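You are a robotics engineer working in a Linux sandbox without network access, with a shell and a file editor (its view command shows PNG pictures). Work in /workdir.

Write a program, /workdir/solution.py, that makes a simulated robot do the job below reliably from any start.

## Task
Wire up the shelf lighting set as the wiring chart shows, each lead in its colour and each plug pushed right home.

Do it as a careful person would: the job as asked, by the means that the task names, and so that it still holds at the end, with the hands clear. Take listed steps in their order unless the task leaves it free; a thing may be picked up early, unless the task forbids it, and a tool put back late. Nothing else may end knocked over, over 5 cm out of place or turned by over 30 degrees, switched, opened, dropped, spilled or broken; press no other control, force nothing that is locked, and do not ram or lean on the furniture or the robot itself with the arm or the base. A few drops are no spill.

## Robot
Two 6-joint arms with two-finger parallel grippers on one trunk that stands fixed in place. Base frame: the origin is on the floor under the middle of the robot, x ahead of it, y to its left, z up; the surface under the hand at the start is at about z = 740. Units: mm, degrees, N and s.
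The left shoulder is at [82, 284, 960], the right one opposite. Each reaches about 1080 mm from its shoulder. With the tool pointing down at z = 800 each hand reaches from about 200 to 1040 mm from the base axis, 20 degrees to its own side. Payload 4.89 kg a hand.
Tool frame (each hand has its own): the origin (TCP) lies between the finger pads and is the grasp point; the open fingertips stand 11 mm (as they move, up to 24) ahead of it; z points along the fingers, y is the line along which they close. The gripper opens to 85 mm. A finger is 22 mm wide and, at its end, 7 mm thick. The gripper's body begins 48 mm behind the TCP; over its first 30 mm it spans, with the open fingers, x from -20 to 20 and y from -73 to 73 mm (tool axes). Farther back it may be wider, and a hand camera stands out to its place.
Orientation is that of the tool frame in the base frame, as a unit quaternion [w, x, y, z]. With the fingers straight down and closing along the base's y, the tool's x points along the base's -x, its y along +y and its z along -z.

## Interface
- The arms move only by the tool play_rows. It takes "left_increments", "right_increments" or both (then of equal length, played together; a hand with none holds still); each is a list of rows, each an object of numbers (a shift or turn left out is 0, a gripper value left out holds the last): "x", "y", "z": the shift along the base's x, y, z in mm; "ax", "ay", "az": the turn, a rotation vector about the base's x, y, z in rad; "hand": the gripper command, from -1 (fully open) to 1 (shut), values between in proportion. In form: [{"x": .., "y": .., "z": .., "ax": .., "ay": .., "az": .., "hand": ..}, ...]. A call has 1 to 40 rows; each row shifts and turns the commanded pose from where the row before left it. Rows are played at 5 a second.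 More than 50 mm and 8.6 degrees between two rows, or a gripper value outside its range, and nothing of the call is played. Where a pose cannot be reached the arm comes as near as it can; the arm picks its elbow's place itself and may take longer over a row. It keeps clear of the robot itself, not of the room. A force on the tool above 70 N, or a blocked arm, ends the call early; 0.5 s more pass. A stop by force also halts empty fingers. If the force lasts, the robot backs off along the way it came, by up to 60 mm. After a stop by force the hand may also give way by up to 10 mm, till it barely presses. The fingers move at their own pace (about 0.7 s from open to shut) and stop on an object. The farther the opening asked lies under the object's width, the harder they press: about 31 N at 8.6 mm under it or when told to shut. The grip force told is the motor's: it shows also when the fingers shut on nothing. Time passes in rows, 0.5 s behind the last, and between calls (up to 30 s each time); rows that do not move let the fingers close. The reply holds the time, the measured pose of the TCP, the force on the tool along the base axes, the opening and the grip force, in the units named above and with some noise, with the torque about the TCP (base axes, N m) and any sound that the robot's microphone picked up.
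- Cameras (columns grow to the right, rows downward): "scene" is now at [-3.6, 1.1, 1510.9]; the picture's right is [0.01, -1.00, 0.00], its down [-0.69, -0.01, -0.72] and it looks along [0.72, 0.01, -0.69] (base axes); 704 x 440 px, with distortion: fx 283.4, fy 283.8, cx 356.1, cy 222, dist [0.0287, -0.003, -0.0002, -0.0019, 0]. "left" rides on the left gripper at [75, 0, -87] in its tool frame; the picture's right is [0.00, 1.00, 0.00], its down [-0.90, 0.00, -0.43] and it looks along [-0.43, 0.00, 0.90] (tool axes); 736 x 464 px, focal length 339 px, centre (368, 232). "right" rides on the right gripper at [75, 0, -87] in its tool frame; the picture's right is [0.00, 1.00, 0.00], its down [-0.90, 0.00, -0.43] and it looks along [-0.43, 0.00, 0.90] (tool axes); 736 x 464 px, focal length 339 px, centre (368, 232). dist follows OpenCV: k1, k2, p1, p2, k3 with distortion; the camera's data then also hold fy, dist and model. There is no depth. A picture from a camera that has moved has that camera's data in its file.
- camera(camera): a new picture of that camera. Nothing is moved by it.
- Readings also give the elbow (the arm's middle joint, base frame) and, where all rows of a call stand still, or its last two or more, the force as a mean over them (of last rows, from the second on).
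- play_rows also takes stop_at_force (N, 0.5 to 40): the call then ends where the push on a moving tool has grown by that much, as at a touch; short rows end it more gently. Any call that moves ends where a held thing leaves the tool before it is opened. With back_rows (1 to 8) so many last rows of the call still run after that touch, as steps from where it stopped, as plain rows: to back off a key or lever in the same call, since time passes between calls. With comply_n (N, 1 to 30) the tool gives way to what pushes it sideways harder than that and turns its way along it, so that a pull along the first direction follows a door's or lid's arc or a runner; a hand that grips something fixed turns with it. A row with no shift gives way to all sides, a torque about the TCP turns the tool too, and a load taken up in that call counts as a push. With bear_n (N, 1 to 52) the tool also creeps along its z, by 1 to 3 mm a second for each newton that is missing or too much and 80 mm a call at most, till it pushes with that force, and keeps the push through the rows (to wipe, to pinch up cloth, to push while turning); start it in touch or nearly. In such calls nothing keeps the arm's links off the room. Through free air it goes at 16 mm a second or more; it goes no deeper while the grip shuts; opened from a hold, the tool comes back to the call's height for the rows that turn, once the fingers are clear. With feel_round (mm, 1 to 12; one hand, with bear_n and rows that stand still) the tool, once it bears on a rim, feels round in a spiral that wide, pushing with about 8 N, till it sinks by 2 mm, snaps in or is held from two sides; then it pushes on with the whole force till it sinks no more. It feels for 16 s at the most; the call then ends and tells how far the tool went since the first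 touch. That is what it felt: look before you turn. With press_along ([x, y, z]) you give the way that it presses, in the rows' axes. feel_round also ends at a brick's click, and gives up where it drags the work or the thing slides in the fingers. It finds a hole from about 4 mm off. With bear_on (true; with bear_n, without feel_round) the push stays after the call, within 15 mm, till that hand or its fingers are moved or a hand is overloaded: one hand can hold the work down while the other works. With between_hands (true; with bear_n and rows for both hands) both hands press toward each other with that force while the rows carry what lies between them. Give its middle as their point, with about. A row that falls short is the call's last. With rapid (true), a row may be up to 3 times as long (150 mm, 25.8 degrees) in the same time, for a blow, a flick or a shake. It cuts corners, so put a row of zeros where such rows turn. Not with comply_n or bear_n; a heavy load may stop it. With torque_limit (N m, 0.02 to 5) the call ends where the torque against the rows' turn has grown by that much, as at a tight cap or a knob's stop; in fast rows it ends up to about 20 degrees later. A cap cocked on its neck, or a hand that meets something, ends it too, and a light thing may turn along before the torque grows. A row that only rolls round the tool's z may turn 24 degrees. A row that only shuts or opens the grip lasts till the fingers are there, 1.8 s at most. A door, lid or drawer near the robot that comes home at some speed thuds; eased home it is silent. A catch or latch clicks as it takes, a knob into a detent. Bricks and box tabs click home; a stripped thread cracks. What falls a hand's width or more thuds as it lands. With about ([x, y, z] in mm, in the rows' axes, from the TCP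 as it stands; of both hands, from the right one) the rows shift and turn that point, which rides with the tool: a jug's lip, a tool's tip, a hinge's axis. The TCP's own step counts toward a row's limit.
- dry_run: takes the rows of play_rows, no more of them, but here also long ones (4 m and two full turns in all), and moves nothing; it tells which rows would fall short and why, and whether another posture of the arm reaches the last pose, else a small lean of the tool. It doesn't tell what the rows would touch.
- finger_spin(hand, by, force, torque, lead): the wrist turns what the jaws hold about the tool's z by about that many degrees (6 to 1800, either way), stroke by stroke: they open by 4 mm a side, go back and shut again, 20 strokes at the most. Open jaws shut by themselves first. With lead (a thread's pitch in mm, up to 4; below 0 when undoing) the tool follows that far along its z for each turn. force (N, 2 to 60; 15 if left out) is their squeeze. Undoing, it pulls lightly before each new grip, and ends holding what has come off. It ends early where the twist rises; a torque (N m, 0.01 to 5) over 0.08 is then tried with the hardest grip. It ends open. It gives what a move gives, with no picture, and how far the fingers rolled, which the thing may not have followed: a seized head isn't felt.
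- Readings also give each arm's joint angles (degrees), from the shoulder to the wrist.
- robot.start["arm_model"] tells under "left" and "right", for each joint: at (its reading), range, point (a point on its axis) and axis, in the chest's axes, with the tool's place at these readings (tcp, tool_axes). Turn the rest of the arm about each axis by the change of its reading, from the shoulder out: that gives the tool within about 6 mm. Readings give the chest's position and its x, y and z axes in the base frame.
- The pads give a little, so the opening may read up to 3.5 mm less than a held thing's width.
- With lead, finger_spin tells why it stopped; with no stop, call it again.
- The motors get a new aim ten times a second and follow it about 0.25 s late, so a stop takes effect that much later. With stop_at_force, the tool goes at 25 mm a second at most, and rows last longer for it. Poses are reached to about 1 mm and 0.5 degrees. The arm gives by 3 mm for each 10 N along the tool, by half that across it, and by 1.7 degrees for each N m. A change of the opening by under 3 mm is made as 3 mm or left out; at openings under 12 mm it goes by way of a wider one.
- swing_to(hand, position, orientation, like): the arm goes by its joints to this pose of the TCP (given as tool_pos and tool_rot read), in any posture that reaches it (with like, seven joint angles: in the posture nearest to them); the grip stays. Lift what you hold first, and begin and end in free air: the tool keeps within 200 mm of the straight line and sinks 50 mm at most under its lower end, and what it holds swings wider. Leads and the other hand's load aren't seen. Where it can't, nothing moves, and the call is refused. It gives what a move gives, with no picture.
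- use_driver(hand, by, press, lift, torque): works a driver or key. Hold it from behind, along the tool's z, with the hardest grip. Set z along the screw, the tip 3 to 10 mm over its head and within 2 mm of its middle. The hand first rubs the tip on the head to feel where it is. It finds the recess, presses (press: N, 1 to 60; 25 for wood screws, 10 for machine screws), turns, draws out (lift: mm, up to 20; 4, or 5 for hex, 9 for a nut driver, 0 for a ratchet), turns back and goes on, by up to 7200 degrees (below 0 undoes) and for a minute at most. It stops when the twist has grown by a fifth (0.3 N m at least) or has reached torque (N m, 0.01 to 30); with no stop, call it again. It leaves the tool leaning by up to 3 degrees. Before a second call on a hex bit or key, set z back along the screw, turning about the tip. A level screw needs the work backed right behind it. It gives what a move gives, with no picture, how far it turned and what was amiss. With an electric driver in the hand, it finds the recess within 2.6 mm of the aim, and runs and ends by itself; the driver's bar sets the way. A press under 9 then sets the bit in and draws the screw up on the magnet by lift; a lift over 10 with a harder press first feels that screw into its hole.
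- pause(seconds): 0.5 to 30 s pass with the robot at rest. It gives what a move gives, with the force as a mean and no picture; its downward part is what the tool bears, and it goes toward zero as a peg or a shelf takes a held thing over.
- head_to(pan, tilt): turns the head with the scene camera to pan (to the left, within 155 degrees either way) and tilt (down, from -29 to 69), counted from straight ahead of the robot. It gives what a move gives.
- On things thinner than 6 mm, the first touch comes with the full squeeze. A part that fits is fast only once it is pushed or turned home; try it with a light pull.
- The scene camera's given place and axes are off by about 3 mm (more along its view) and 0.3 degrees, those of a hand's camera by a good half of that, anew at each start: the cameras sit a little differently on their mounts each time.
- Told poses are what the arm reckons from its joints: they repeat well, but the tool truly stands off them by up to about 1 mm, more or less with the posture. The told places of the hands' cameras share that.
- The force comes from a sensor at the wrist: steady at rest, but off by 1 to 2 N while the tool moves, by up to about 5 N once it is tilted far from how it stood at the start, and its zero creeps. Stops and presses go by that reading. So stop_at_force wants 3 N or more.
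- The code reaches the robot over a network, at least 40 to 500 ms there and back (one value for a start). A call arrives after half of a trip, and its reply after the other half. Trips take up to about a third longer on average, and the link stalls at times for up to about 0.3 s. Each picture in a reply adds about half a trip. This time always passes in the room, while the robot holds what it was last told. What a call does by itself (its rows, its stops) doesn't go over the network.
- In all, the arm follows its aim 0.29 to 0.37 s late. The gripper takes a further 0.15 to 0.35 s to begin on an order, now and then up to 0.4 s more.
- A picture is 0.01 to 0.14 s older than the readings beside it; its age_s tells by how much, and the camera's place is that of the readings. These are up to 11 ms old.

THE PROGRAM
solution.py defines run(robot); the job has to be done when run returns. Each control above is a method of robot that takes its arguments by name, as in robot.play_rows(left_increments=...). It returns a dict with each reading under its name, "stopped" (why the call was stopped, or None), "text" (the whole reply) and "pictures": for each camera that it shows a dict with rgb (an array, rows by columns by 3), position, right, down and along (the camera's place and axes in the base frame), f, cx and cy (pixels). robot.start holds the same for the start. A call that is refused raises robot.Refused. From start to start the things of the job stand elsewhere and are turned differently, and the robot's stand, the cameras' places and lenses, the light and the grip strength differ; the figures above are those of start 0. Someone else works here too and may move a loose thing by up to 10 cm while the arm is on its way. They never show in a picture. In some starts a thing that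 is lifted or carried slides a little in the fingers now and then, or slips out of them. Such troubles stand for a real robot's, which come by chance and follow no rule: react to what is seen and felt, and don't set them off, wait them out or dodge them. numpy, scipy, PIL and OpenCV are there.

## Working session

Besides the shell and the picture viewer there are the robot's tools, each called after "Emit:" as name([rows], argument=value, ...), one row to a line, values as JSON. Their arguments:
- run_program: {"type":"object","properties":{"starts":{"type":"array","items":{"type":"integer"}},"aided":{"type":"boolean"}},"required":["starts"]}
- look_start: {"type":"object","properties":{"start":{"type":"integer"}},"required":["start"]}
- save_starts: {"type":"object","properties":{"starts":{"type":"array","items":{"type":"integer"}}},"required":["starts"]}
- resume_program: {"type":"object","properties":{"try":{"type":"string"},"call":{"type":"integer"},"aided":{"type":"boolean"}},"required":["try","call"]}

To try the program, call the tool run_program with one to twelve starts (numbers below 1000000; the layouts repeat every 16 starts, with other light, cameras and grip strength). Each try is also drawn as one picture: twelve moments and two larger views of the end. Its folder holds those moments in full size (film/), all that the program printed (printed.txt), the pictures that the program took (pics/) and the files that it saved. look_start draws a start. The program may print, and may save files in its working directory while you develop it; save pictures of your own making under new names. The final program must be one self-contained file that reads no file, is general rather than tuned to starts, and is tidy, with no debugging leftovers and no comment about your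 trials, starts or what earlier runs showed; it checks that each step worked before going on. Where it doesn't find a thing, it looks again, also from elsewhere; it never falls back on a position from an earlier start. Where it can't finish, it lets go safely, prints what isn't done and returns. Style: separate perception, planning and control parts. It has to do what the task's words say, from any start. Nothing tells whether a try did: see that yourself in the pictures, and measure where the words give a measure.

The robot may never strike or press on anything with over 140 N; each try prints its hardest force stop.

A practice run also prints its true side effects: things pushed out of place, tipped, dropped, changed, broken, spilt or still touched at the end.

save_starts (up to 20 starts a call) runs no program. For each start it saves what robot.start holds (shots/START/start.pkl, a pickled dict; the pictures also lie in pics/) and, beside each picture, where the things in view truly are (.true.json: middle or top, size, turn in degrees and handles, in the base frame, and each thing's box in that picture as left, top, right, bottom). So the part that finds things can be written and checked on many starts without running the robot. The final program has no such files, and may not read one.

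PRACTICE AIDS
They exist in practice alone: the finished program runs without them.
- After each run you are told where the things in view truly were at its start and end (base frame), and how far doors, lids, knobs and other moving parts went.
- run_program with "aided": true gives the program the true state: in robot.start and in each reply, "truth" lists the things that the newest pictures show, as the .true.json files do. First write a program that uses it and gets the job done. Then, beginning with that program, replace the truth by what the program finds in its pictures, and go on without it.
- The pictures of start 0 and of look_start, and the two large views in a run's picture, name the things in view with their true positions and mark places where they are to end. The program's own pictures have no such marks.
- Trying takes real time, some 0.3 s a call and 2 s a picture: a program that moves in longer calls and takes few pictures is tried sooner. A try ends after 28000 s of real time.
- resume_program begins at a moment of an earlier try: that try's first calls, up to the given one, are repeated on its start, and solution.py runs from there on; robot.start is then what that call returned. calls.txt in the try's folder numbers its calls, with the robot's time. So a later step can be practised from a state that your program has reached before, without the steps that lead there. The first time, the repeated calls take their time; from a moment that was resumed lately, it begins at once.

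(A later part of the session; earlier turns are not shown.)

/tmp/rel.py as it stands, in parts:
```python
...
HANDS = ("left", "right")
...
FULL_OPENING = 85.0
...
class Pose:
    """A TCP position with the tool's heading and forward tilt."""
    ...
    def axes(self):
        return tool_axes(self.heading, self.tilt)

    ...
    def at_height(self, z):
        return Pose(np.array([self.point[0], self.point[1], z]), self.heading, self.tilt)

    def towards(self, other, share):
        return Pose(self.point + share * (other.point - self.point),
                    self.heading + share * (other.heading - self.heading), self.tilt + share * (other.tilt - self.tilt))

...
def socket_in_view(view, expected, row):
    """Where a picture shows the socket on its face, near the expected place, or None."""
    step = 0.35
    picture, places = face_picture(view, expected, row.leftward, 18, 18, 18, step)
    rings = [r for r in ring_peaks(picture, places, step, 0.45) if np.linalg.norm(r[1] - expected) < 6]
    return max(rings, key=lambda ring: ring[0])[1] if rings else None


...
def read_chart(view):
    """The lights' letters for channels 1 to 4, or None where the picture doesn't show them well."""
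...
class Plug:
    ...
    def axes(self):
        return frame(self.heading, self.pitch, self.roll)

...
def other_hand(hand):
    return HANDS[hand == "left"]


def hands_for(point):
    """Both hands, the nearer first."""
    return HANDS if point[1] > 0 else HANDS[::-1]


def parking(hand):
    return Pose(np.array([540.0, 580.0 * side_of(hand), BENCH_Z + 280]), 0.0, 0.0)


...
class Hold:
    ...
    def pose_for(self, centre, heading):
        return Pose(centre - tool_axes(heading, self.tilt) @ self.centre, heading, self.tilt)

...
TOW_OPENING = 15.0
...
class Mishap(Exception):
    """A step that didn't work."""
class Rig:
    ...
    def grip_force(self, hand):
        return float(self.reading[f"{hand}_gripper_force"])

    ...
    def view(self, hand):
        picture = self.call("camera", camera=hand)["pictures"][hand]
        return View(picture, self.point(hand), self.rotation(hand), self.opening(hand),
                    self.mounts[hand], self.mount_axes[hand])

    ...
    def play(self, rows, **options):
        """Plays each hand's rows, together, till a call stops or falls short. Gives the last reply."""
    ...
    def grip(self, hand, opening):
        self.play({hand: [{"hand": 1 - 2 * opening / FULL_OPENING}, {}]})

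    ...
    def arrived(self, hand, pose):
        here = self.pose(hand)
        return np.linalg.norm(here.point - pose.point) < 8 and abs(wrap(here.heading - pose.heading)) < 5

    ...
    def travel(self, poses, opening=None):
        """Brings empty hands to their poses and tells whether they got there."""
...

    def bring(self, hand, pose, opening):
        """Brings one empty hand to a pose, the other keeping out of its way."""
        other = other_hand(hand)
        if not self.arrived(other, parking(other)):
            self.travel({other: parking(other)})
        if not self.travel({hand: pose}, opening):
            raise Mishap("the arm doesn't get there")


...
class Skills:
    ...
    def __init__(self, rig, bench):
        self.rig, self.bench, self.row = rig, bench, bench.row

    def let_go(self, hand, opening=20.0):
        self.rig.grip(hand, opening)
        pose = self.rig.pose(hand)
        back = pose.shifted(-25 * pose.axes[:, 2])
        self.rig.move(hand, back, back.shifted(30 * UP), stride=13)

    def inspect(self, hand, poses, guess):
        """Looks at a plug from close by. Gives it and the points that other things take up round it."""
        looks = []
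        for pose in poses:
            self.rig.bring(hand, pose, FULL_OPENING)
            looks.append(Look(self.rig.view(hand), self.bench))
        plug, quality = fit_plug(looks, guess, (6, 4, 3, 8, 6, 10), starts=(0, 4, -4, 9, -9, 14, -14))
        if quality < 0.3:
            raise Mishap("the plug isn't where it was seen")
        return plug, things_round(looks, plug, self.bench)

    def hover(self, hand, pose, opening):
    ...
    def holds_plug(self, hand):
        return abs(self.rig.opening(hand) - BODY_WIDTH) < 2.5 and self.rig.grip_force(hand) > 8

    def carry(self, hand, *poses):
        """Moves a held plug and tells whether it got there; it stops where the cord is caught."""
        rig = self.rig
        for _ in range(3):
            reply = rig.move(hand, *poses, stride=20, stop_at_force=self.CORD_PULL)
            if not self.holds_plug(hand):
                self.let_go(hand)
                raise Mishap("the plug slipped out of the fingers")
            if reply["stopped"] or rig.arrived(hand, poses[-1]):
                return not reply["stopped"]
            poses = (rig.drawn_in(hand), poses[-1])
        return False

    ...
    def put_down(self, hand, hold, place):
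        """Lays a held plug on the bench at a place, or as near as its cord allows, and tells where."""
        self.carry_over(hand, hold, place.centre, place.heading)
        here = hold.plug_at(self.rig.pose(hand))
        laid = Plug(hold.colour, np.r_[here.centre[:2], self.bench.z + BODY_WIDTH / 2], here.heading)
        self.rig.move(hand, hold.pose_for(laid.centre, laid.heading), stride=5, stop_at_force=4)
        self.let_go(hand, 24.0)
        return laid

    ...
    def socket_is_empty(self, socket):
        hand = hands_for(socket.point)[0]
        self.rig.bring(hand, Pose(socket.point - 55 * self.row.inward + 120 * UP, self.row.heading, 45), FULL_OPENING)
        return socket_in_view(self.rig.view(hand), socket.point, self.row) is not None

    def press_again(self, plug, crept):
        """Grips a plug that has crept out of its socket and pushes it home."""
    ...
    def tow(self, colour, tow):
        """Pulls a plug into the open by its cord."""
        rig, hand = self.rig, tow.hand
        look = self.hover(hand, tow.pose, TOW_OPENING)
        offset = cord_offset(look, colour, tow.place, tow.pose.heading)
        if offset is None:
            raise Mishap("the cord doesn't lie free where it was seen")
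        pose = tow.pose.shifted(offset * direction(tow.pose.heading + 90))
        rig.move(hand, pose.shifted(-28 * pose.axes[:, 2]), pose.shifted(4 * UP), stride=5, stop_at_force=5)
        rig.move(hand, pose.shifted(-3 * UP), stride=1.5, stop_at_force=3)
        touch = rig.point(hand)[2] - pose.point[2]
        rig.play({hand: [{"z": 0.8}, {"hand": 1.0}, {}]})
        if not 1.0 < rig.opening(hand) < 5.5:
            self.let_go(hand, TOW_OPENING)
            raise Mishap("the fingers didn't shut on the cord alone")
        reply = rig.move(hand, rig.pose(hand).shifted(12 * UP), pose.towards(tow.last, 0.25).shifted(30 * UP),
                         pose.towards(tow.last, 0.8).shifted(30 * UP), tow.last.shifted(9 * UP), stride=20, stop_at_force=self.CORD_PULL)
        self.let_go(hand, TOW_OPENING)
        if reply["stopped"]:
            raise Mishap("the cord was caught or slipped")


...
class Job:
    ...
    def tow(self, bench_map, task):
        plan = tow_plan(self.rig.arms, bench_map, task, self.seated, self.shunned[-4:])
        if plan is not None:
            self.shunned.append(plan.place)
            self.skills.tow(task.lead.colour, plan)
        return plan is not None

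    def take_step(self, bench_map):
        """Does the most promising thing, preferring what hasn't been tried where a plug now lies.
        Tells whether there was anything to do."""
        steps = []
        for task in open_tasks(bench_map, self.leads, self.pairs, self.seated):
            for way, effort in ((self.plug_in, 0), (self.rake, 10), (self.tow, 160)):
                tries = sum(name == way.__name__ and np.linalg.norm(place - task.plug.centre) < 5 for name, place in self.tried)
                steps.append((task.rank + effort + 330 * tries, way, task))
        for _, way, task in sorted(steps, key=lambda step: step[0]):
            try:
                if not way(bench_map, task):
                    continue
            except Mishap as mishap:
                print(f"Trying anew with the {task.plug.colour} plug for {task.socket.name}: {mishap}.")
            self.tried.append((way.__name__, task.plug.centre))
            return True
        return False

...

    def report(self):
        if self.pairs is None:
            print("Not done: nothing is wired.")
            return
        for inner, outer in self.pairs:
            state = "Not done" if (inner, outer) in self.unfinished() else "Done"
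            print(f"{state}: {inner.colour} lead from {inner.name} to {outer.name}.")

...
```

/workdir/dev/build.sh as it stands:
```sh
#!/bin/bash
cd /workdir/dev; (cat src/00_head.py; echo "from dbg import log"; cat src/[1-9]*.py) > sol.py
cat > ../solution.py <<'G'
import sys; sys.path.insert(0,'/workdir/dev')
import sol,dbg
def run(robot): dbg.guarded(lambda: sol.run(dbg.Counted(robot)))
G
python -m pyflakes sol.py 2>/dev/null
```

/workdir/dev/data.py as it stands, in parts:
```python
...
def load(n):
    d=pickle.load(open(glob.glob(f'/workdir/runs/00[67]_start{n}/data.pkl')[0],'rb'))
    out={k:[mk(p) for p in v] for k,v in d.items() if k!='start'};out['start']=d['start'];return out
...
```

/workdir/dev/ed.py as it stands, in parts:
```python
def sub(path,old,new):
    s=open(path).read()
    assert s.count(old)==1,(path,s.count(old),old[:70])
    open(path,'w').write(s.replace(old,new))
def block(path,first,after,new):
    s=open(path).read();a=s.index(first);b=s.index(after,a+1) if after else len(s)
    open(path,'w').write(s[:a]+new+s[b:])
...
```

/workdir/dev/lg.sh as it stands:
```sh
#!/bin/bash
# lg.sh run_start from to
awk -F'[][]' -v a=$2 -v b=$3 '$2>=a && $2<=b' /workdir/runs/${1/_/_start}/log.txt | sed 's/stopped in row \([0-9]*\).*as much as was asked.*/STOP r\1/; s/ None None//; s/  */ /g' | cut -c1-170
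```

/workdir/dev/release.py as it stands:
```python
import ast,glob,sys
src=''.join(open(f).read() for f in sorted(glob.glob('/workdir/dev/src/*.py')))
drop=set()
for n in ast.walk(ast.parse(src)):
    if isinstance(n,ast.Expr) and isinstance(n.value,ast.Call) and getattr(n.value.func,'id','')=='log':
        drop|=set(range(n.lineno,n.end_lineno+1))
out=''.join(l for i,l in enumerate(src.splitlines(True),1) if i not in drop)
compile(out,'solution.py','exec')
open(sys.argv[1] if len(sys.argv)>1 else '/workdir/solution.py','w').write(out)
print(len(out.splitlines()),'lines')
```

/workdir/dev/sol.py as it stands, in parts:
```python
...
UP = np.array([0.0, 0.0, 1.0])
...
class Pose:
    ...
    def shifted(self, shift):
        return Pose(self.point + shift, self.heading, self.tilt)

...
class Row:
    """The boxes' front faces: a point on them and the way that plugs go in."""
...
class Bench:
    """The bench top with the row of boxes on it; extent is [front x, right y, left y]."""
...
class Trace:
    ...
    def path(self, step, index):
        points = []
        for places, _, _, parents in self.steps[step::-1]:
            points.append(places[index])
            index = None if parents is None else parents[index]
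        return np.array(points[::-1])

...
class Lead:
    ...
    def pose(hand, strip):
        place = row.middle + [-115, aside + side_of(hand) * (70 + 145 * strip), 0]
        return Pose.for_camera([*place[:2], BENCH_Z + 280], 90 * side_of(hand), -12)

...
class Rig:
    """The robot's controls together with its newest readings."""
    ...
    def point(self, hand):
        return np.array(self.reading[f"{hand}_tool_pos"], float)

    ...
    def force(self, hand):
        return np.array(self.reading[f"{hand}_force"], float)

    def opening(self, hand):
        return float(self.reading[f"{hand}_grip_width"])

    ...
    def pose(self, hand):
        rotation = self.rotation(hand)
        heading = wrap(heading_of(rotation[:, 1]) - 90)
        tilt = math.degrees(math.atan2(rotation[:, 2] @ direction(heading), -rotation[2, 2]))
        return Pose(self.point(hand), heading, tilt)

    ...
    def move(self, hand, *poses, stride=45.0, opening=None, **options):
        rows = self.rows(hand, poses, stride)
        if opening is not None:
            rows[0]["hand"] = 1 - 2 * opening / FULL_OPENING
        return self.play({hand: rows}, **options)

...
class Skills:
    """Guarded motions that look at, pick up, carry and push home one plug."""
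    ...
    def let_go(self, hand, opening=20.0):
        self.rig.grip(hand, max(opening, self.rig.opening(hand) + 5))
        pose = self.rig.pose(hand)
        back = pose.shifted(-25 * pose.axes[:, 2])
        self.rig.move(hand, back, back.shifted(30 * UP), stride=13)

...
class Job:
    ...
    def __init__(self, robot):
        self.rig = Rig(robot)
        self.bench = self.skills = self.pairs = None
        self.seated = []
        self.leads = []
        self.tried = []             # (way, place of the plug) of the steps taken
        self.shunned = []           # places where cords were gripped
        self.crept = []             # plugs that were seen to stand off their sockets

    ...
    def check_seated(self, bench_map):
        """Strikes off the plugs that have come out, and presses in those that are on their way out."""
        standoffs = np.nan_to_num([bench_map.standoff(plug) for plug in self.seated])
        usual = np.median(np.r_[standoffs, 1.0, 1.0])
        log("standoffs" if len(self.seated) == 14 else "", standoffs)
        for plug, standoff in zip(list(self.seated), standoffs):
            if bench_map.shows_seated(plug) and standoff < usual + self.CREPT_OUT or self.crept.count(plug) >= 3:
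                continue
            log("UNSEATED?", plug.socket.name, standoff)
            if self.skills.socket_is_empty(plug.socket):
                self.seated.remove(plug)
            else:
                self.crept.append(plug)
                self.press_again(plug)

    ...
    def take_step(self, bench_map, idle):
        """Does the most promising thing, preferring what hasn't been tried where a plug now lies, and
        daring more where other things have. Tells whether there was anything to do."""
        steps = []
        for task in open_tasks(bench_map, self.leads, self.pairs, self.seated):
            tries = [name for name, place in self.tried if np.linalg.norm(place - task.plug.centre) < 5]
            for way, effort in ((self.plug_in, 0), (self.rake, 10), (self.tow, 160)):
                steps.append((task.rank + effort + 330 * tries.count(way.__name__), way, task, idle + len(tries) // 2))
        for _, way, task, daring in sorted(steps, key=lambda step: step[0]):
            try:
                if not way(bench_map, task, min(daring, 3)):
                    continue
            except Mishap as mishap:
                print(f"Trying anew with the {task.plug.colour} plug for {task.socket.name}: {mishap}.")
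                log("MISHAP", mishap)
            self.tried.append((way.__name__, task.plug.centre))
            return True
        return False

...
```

View /workdir/v/b.png

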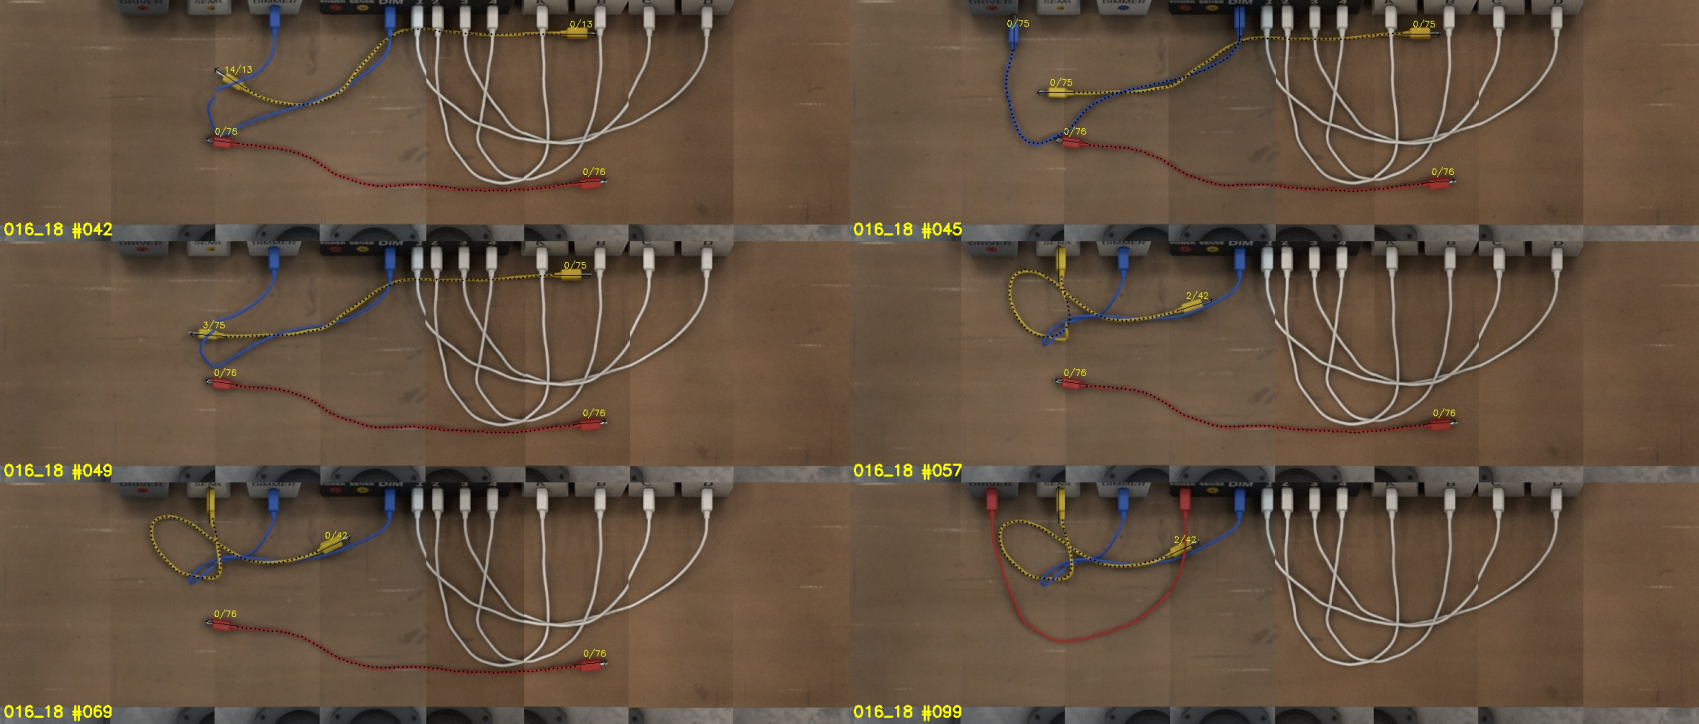

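View /workdir/v/a.png

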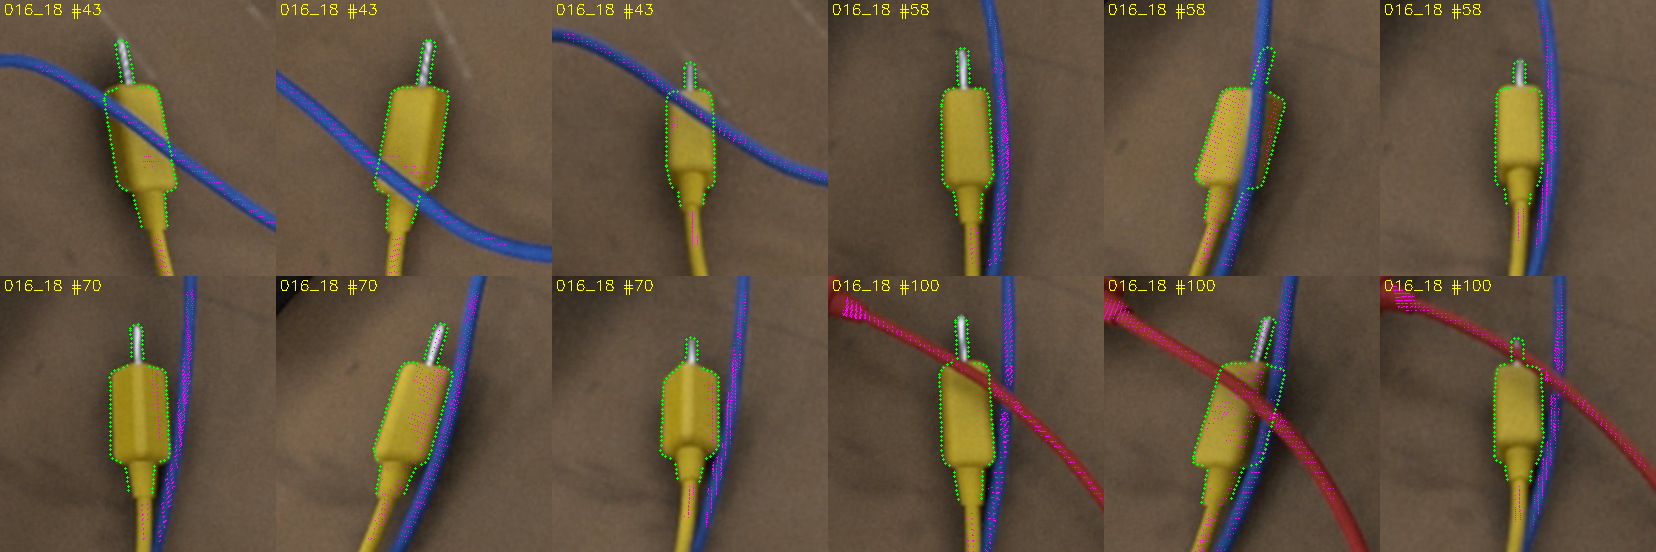

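```bash
cd /workdir/dev; sed -n '452,461p' ../runs/016_start18/calls.txt; cat > ../solution.py <<'G'
import sys; sys.path.insert(0,'/workdir/dev')
import sol,numpy as np,cv2
from sol import *
np.set_printoptions(precision=1,suppress=True)
def run(robot):
    import pickle
    st=pickle.load(open('/workdir/shots/2/start.pkl','rb'))
    class R:
        start=st; Refused=robot.Refused
        def __getattr__(s,k): return getattr(robot,k)
    rig=Rig(R()); rig.reading.update(robot.start)
    h='left';n=[0]
    def snap(t):
        print(t,rig.point(h),round(rig.pose(h).heading),round(rig.pose(h).tilt),rig.opening(h),rig.force(h),rig.reading.get('heard'))
        for c in (h,'scene'):
            cv2.imwrite('p%d_%s.png'%(n[0],c),robot.camera(camera=c)['pictures'][c]['rgb'][...,::-1])
        n[0]+=1
    snap('start')
    sk=Skills(rig,Bench(740,Row(np.zeros(3),0,[])))
    sk.let_go(h,24); snap('letgo')
    for k in range(3):
        r=rig.move(h,rig.pose(h).shifted(40*UP),stride=10,stop_at_force=5);snap('up %s'%bool(r['stopped']))
G
```

```text
452 731.1 s play_rows
453 732.6 s play_rows
454 733.2 s play_rows
455 736.8 s play_rows
456 738.7 s play_rows
457 740.5 s play_rows
458 742.0 s play_rows
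459 743.7 s play_rows
460 747.8 s play_rows
461 748.0 s camera
```

Emit:
resume_program(try="016_start18", call=457, aided=true)

```text
start 18: the program ran to its end; ended at 752 s after 15 calls; force stops 0; side effects: none; picture: runs/017_start18/film.png
truly, at the start (base frame, mm): red lead middle [681.0, -34.0, 744.0]; red plug middle [717.0, 217.0, 746.0], turned -3.0 degrees; red plug middle [664.0, -290.0, 746.0], turned 168.0 degrees; yellow lead middle [856.0, -38.0, 743.0]; yellow plug middle [843.0, 223.0, 746.0], turned 2.0 degrees; yellow plug middle [869.0, -299.0, 746.0], turned -176.0 degrees; blue lead middle [856.0, 82.0, 743.0]; blue plug middle [862.0, 344.0, 746.0], turned 0.0 degrees; blue plug middle [849.0, -179.0, 748.0], turned -174.0 degrees; white lead middle [652.0, -140.0, 743.0]; white plug middle [657.0, 121.0, 746.0], turned -1.0 degrees; white plug middle [647.0, -401.0, 746.0], turned 179.0 degrees; white lead middle [683.0, -117.0, 743.0]; white plug middle [696.0, 138.0, 747.0], turned -19.0 degrees; white plug middle [694.0, -371.0, 746.0], turned 166.0 degrees; white lead middle [791.0, -218.0, 743.0]
truly, at the end (base frame, mm): red lead middle [669.0, -35.0, 743.0]; red plug middle [718.0, 218.0, 746.0], turned -9.0 degrees; red plug middle [663.0, -293.0, 746.0], turned -174.0 degrees; yellow lead middle [824.0, -22.0, 745.0]; yellow plug middle [754.0, 228.0, 746.0], turned 11.0 degrees; yellow plug middle [868.0, -277.0, 746.0], turned 180.0 degrees; blue lead middle [784.0, 135.0, 761.0]; blue plug middle [882.0, 145.0, 764.0], turned -90.0 degrees; blue plug middle [883.0, -15.0, 764.0], turned 4.0 degrees; white lead middle [769.0, -218.0, 753.0]; white plug middle [881.0, -50.0, 764.0],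 turned -90.0 degrees; white plug middle [881.0, -378.0, 764.0], turned -90.0 degrees; white lead middle [747.0, -163.0, 749.0]; white plug middle [881.0, -85.0, 764.0], turned -90.0 degrees; white plug middle [881.0, -230.0, 764.0], turned -90.0 degrees; white lead middle [749.0, -218.0, 749.0]
start [800.1 206.1 793.1] 53 13 13.7 [ 0.9 -1.3 -0.7] None
letgo [796.5 201.6 847.3] 53 13 23.5 [ 0.3 -0.7 -1.3] None
up False [797.3 201.7 887. ] 53 13 23.1 [ 1.3 -2.3 -3.2] None
up False [796.7 202.  927.6] 53 13 23.5 [ 0.1 -0.9 -1.4] None
up False [797.  202.  967.8] 53 13 23.5 [ 0.3 -0.9 -1. ] None
```

```bash
cd /workdir/runs/017_start18; python -c "
import cv2,numpy as np
rows=[]
for n in (0,1,2,3):
    a=cv2.imread(f'p{n}_left.png');b=cv2.imread(f'p{n}_scene.png')
    b=cv2.resize(b[110:290,130:400],None,fx=2.578,fy=2.578)[:464]
    rows.append(cv2.resize(np.hstack([a,b]),None,fx=.6,fy=.6))
cv2.imwrite('/workdir/v/a.png',np.vstack([np.hstack(rows[:2]),np.hstack(rows[2:])]))"
```

```text
(no output)
```

View /workdir/v/a.png

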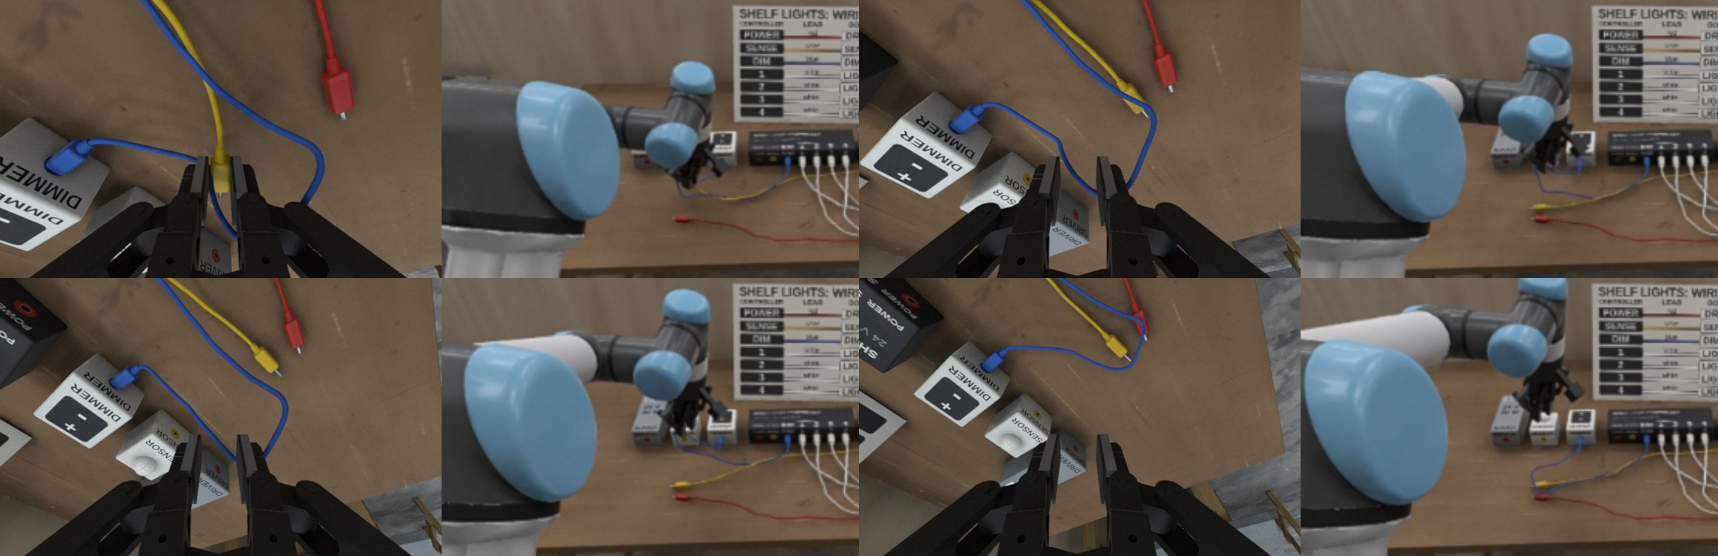

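```bash
cd /workdir/runs; for d in 015_* 016_*; do grep -B7 -E "has slid|didn't shut on the plug|slipped out" $d/log.txt | grep -E "gripped|held|MISHAP" | cut -c1-90 | sed "s/^/$d /"; done; cat /workdir/dev/ed.py
```

```text
015_start23 [479] gripped 13.3 25.1 [ 0.4  0.1 -0.2] 
015_start23 [486] held [-1.5  0.   3. ] pitch -9 sharp 0.74 #049
015_start23 [490] MISHAP the plug has slid in the fingers 
015_start30 [330] gripped 13.9 26.1 [0.5 0.2 2.6] 
015_start30 [335] held [ 3. -0.  3.] pitch 6 sharp 0.46 #033
015_start30 [339] MISHAP the plug has slid in the fingers 
015_start31 [491] STOPPED stopped in row 2 (right hand): the held thing left the tool; the commanded p
015_start31 [491] gripped 0.0 34.3 [0.3 0.7 4.1] 
015_start31 [493] MISHAP the fingers didn't shut on the plug alone 
016_start17 [496] gripped 0.0 20.3 [-0.6 -0.2  0.2] 
016_start17 [498] MISHAP the fingers didn't shut on the plug alone 
016_start18 [535] held [-1.5  0.  -3. ] pitch -18 sharp 0.64 #052
016_start18 [538] MISHAP the plug slipped out of the fingers 
016_start19 [676] gripped 17.9 22.7 [ 0.7 -0.3 -0.5] 
016_start19 [681] held [-0.5  0.   0. ] pitch 18 sharp 0.61 #066
016_start19 [685] MISHAP the plug has slid in the fingers 
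016_start21 [57] gripped 12.8 28.8 [0.2 0.2 0.4] 
016_start21 [63] held [0.  0.  1.5] pitch -9 sharp 0.61 #005
016_start21 [67] MISHAP the plug has slid in the fingers 
016_start22 [435] gripped 13.3 32.3 [ 0.2 -0.1  0.2] 
016_start22 [442] held [ 0.5 -0.   0. ] pitch -9 sharp 0.69 #045
016_start22 [446] MISHAP the plug has slid in the fingers 
016_start24 [529] gripped 13.1 27.6 [0.1 0.1 0.2] 
016_start24 [535] held [ 5.  -0.   1.5] pitch -3 sharp 0.78 #053
016_start24 [539] MISHAP the plug has slid in the fingers 
016_start24 [637] gripped 13.1 27.6 [ 0.5 -0.5 -0.1] 
016_start24 [642] held [10.  0.  3.] pitch 0 sharp 0.69 #065
016_start24 [646] MISHAP the plug has slid in the fingers 
def sub(path,old,new):
    s=open(path).read()
    assert s.count(old)==1,(path,s.count(old),old[:70])
    open(path,'w').write(s.replace(old,new))
def block(path,first,after,new):
    s=open(path).read();a=s.index(first);b=s.index(after,a+1) if after else len(s)
    open(path,'w').write(s[:a]+new+s[b:])
V='src/30_lead_vision.py';P='src/40_planning.py';S='src/60_skills.py';J='src/70_job.py';H='src/00_head.py';R='src/50_rig.py';G='src/10_geometry.py';U='src/20_setup_vision.py'
```

```bash
cd /workdir/dev; ./lg.sh 016_17 478 530 | grep -v " push"; ./lg.sh 015_31 476 525 | grep -v " push"
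```

```text
[482] survey [('r', 2, 75), ('y', 2, 56)] #047
[482] STEP plug yellow[758.8 89.3 746.5] h-88 p0 r0 SENSE 
[489] inspect yellow[760.1 90.9 747.2] h-88 p1 r-0 quality 0.69 #048
[489] grasp left tilt 14 open 16.6 cost 16.7 z 771.5 True None 
[494] pregrasp [-0.5 0.6 0. ] quality 0.79 #049
[496] gripped 0.0 20.3 [-0.6 -0.2 0.2] 
[498] MISHAP the fingers didn't shut on the plug alone 
[510] survey [('r', 2, 75), ('y', 2, 55)] #050
[510] STEP plug yellow[737.8 45.3 746.5] h-82 p0 r0 SENSE 
[517] inspect yellow[738.5 46.5 747.4] h-83 p0 r-0 quality 0.73 #051
[517] grasp left tilt 13 open 16.5 cost 13.7 z 771.6 True None 
[522] pregrasp [-0.4 0. 0. ] quality 0.76 #052
[524] gripped 13.2 26.0 [ 0.6 -0.1 0.3] 
[525] carried [805. 69.2 821.8] [0.1 0.2 0. ] 13.2 26.0 
[526] carried [849.6 68.4 788.9] [ 0.1 0.4 -0.1] 13.2 25.5 
[530] held [2. 0. 1.5] pitch 3 sharp 0.76 #053
[530] socket [0. 1.5 0.4] 
[477] survey [('r', 2, 74), ('y', 2, 75), ('b', 2, 65)] #044
[477] STEP plug blue[763.9 -17.5 746.5] h-100 p0 r0 DIM 
[484] inspect blue[764.4 -16.6 749.1] h-100 p1 r62 quality 0.77 #045
[484] grasp right tilt 14 open 20.8 cost 14.3 z 773.3 True None 
[489] pregrasp [ 0. -0. -0.1] quality 0.80 #046
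[491] STOPPED stopped in row 2 (right hand): the held thing left the tool; the commanded pose is now the measured one 
[491] gripped 0.0 34.3 [0.3 0.7 4.1] 
[493] MISHAP the fingers didn't shut on the plug alone 
[505] survey [('r', 2, 74), ('y', 2, 75), ('b', 2, 72)] #047
[505] STEP plug blue[768.9 -26.5 746.5] h-68 p0 r0 DIM 
[512] inspect blue[769.8 -27.5 746.6] h-68 p-1 r2 quality 0.82 #048
[512] grasp right tilt 12 open 16.8 cost 15.1 z 770.7 True None 
[516] pregrasp [-0.2 -0. 0. ] quality 0.82 #049
[518] gripped 13.3 41.6 [0.1 0.5 0.7] 
[519] carried [803.4 -15.3 822.3] [-0.4 1.7 -0.4] 12.9 42.0 
[520] carried [847.6 -14.8 788.5] [ 0.2 2.1 -0.3] 12.9 42.1 
[521] held [1. 0. 1.5] pitch 0 sharp 0.75 #050
[521] socket [-0. -0. 0.3] 
```

```bash
cd /workdir/dev; cp -r src src_v3; cat > e.py <<'E'
from ed import *
sub(S,'''        self.rig, self.bench, self.row = rig, bench, bench.row

    def let_go(self, hand, opening=20.0):
        self.rig.grip(hand, max(opening, self.rig.opening(hand) + 5))
        pose = self.rig.pose(hand)
        back = pose.shifted(-25 * pose.axes[:, 2])
        self.rig.move(hand, back, back.shifted(30 * UP), stride=13)
''','''        self.rig, self.bench, self.row = rig, bench, bench.row
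        self.cord_pull = self.CORD_PULL

    def dare(self, daring):
        """Sets how hard cords may be pulled before they count as caught."""
        self.cord_pull = self.CORD_PULL + 1.5 * daring

    def let_go(self, hand, opening=20.0):
        self.rig.grip(hand, max(opening, self.rig.opening(hand) + 5))
        pose = self.rig.pose(hand)
        back = pose.shifted(-25 * pose.axes[:, 2])
        self.rig.move(hand, back, back.shifted(30 * UP), stride=13)

    def let_go_among_cords(self, hand, opening):
        """Lets go and rises slowly, so that a cord that has looped round a finger slides off."""
        self.let_go(hand, opening)
        pose = self.rig.pose(hand)
        self.rig.move(hand, replace(pose, tilt=0.0).at_height(self.bench.z + 220), stride=10, opening=opening + 10)
''')
sub(S,'''    def carry(self, hand, *poses):''','''    def move_held(self, hand, poses, stride, force):
        """Moves a held plug till the force stops it, and tells whether it did. A cord that slips off
        the pads stops the move too, which then goes on."""
        for _ in range(3):
            stopped = self.rig.move(hand, *poses, stride=stride, stop_at_force=force)["stopped"]
            if "left the tool" not in str(stopped) or not self.holds_plug(hand):
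                break
        return bool(stopped)

    def carry(self, hand, *poses):''')
sub(S,'''            reply = rig.move(hand, *poses, stride=20, stop_at_force=self.CORD_PULL)
            log("carried", rig.point(hand), rig.force(hand), rig.opening(hand), rig.grip_force(hand), reply.get("heard"), reply["stopped"])
            if not self.holds_plug(hand):
                self.let_go(hand)
                raise Mishap("the plug slipped out of the fingers")
            if reply["stopped"] or rig.arrived(hand, poses[-1]):
                return not reply["stopped"]
''','''            stopped = self.move_held(hand, poses, 20, self.cord_pull)
            log("carried", rig.point(hand), rig.force(hand), rig.opening(hand), rig.grip_force(hand), rig.reading.get("heard"), "STOP" * stopped)
            if not self.holds_plug(hand):
                self.let_go_among_cords(hand, 20.0)
                raise Mishap("the plug slipped out of the fingers")
            if stopped or rig.arrived(hand, poses[-1]):
                return not stopped
''')
sub(S,'''        self.rig.move(hand, hold.pose_for(laid.centre, laid.heading), stride=5, stop_at_force=4)
        self.let_go(hand, 24.0)
''','''        self.move_held(hand, [hold.pose_for(laid.centre, laid.heading)], 5, 4)
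        self.let_go_among_cords(hand, self.rig.opening(hand) + 12)
''')
sub(S,'''        touch = rig.point(hand)[2] - pose.point[2]
        rig.play({hand: [{"z": 0.8}, {"hand": 1.0}, {}]})
        log("cord grip", "touch %.1f" % touch, rig.opening(hand), rig.force(hand))
''','''        rig.play({hand: [{"z": 0.8}, {"hand": 1.0}, {}]})
        log("cord grip", rig.opening(hand), rig.force(hand))
''')
sub(S,'''        reply = rig.move(hand, rig.pose(hand).shifted(12 * UP), pose.towards(tow.last, 0.25).shifted(30 * UP),
                         pose.towards(tow.last, 0.8).shifted(30 * UP), tow.last.shifted(9 * UP), stride=3.5, stop_at_force=4.5)
''','''        way = (rig.pose(hand).shifted(12 * UP), pose.towards(tow.last, 0.25).shifted(30 * UP),
               pose.towards(tow.last, 0.8).shifted(30 * UP), tow.last.shifted(9 * UP))
        reply = rig.move(hand, *way, stride=3.5, stop_at_force=self.cord_pull - 1.5)
''')
sub(S,'''        self.let_go(hand, TOW_OPENING)
        if reply["stopped"]:''','''        self.let_go_among_cords(hand, TOW_OPENING)
        if reply["stopped"]:''')
sub(J,'''        self.crept = []  ''','''        self.counts = []            # how many plugs were seated before each step
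        self.crept = []  ''')
sub(J,'''        steps = []
        for task in''','''        self.counts.append(len(self.seated))
        stalled = len(self.counts) - 1 - int(np.argmax(self.counts))
        steps = []
        for task in''')
sub(J,'''                steps.append((task.rank + effort + 330 * tries.count(way.__name__), way, task, idle + len(tries) // 2))
        for _, way, task, daring in sorted(steps, key=lambda step: step[0]):
            try:
                if not way(bench_map, task, min(daring, 3)):
''','''                steps.append((task.rank + effort + 330 * tries.count(way.__name__), way, task, len(tries)))
        for _, way, task, tries in sorted(steps, key=lambda step: step[0]):
            daring = min(idle + max(tries // 2, stalled // 3), 3)
            self.skills.dare(daring)
            try:
                if not way(bench_map, task, daring):
''')
sub(J,'''daring more where other things have. Tells''','''daring more the longer no plug has gone in. Tells''')
sub(J,'''            if self.skills.socket_is_empty(plug.socket):
                self.seated.remove(plug)
''','''            if self.skills.socket_is_empty(plug.socket):
                print(f"The plug in {plug.socket.name} has come out.")
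                self.seated.remove(plug)
''')
sub(S,'''        hand = hands_for(socket.point)[0]
        self.rig.bring(hand, Pose(socket.point - 55 * self.row.inward + 120 * UP, self.row.heading, 45), FULL_OPENING)
        return socket_in_view(self.rig.view(hand), socket.point, self.row) is not None
''','''        hand = hands_for(socket.point)[0]
        pose = Pose(socket.point - 55 * self.row.inward + 120 * UP, self.row.heading, 45)
        return (self.rig.reach(hand, pose, FULL_OPENING)
                and socket_in_view(self.rig.view(hand), socket.point, self.row) is not None)
''')
block(R,'    def bring(self',None,'''    def reach(self, hand, pose, opening):
        """Brings one empty hand to a pose, the other keeping out of its way; tells whether it got there."""
        other = other_hand(hand)
        if not self.arrived(other, parking(other)):
            self.travel({other: parking(other)})
        return self.travel({hand: pose}, opening)

    def bring(self, hand, pose, opening):
        if not self.reach(hand, pose, opening):
            raise Mishap("the arm doesn't get there")
''')
sub(J,'''            self.rig.bring(hand, pose, FULL_OPENING)
            chart = read_chart(self.rig.view(hand))
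''','''            self.rig.reach(hand, pose, FULL_OPENING)
            chart = read_chart(self.rig.view(hand))
''')
sub(J,'''        except Mishap as mishap:
            print(f"Giving up: {mishap}.")
        self.rig.travel({hand: parking(hand) for hand in HANDS})
        self.report()
''','''        except Mishap as mishap:
            print(f"Giving up: {mishap}.")
        self.clear_hands()
        self.report()
''')
sub(J,'''    def report(self):''','''    def clear_hands(self):
        for hand in HANDS:
            if self.skills is not None and self.skills.holds_plug(hand):
                self.skills.let_go_among_cords(hand, 24.0)
        self.rig.travel({hand: parking(hand) for hand in HANDS})

    def report(self):''')
E
python e.py && ./build.sh; python -c "import pyflakes" ; awk 'length>120{print FILENAME": "FNR": "length}' <(python release.py /tmp/rel.py >/dev/null; cat /tmp/rel.py) | wc -l
```

```text
19Traceback (most recent call last):
  File "<string>", line 1, in <module>
    import pyflakes
ModuleNotFoundError: No module named 'pyflakes'
```

```bash
cd /workdir/dev; awk 'length>120{print FNR": "$0}' /tmp/rel.py; cat > unused.py <<'E'
import ast,sys,re,collections
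src=open('/tmp/rel.py').read();t=ast.parse(src)
words=collections.Counter(re.findall(r'[A-Za-z_]\w*',src))
for n in ast.walk(t):
    if isinstance(n,(ast.FunctionDef,ast.ClassDef)) and words[n.name]<2 and not n.name.startswith('__'): print('unused def',n.name)
    if isinstance(n,ast.FunctionDef):
        st={a.arg for a in n.args.args}|{x.id for x in ast.walk(n) if isinstance(x,ast.Name) and isinstance(x.ctx,ast.Store)}
        ld={x.id for x in ast.walk(n) if isinstance(x,ast.Name) and isinstance(x.ctx,ast.Load)}
        u=st-ld-{'_','self'}
        if u: print('unused in',n.name,u)
    if isinstance(n,ast.Name) and isinstance(n.ctx,ast.Store) and n.id.isupper() and words[n.id]<2: print('unused const',n.id)
    if isinstance(n,ast.Attribute) and isinstance(n.ctx,ast.Store) and len(re.findall(r'\.'+n.attr+r'\b',src))<2: print('unused attr',n.attr)
    if isinstance(n,(ast.Import,ast.ImportFrom)):
        for a in n.names:
            if words[a.asname or a.name]<2: print('unused import',a.name)
import builtins
defined={x.id for x in ast.walk(t) if isinstance(x,ast.Name) and isinstance(x.ctx,ast.Store)}|{n.name for n in ast.walk(t) if isinstance(n,(ast.FunctionDef,ast.ClassDef,ast.ExceptHandler))}|{a.arg for a in ast.walk(t) if isinstance(a,ast.arg)}|{a.asname or a.name for n in ast.walk(t) if isinstance(n,(ast.Import,ast.ImportFrom)) for a in n.names}|set(dir(builtins))
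print('undefined',{x.id for x in ast.walk(t) if isinstance(x,ast.Name)}-defined)
E
python unused.py
```

```text
537:         kinds = {"red": (red > 0.03) & (red > -1.2 * blue) & (cool < 0.1), "yellow": (blue < -0.03) & (red <= -1.2 * blue),
595:     corner = np.array([half, BODY_WIDTH / 2, BODY_WIDTH / 2]) - bevel + bevel * rounds / np.linalg.norm(rounds, axis=1)[:, None]
730:         sharpness = (contrast / (contrast + 0.3)).mean(1) * sample(own, view.project(centres[:, None] + inner @ axes.T)).mean(1)
741:     margins = {"red": red - green - 0.45, "yellow": np.minimum(green - blue - 0.4, 0.5 - red + green), "blue": blue - red - 0.3,
818:         for pattern, cost, weight in ((body, on_cost, 0.5), (boot, on_cost, 0.6), (pin, pin_cost, 0.8), (off, off_cost, 0.5)):
999:     hidden = cv2.GaussianBlur(np.maximum(bench_map.anything - bench_map.cover[colour], 0.7 * ~bench_map.known), (0, 0), 1.0)
1094:     return [Lead(colour, [ends[k] for k in sorted(set(pair))], paths[pair], sureness) for pair, sureness in chosen.items()]
1150:             ((-135, -20, 211), (-135, -100, 200), (-165, 60, 230), (-135, -220, 211), (-135, 180, 211), (-230, -40, 250))]
1173:     pairs = [[(back, left), (back, right)] for back in (-15, -50) for left, right in ((80, -80), (20, -130), (130, -20))]
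1190:     corners = [(x * (PAD_HALF_WIDTH if height < 44 else 20), y * (opening / 2 + finger_thickness(height)), TIP_SHUT - height)
1202:         if np.any((np.abs(x) < PAD_HALF_WIDTH + radii) & (np.abs(y) < opening / 2 + finger_thickness(TIP_SHUT - z + radii) + radii)):
1272:             cost = (pinched + pressed * (1 if deep else 0.3) + 0.7 * abs(setback - 5.5) + 2 * (not deep) + 1.5 * (play < 6)
1364:         cost = 900 * crowd + 0.6 * max(55 - bench.row.gap(landing), 0) + 120 * any(y - 35 < cord < goal for cord in cords)
1423:                 or any(np.linalg.norm(place - p) < 25 for p in shunned) or bench_map.at(own, path[k - 2:k + 3]).mean() < 0.4):
1483:                         + 250 * crowding(bench_map, others, plug.centre, plug.heading, 20, 11) + 4 * max(12 - lead.sureness, 0))
1557:             count = max(1, math.ceil(np.linalg.norm(pose.point - last.point) / stride), math.ceil(turn / self.TURN_A_ROW))
1624:                     own[min(len(own) - 1, int(self.point(hand)[2] < self.SAFE_Z) * 2)]["hand"] = 1 - 2 * opening / FULL_OPENING
1807:         return step, "snap" in str(self.rig.play({hand: shift_rows(step * self.row.inward, 2.5) + [{}, {}]}).get("heard"))
1987:         serving = next(itertools.chain(*(servings(arms, task.plug, socket, bench) for socket in (task.socket, None))), None)
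unused import least_squares
unused const PAD_THICKNESS
unused in rake {'bench_map', 'daring'}
undefined set()
```

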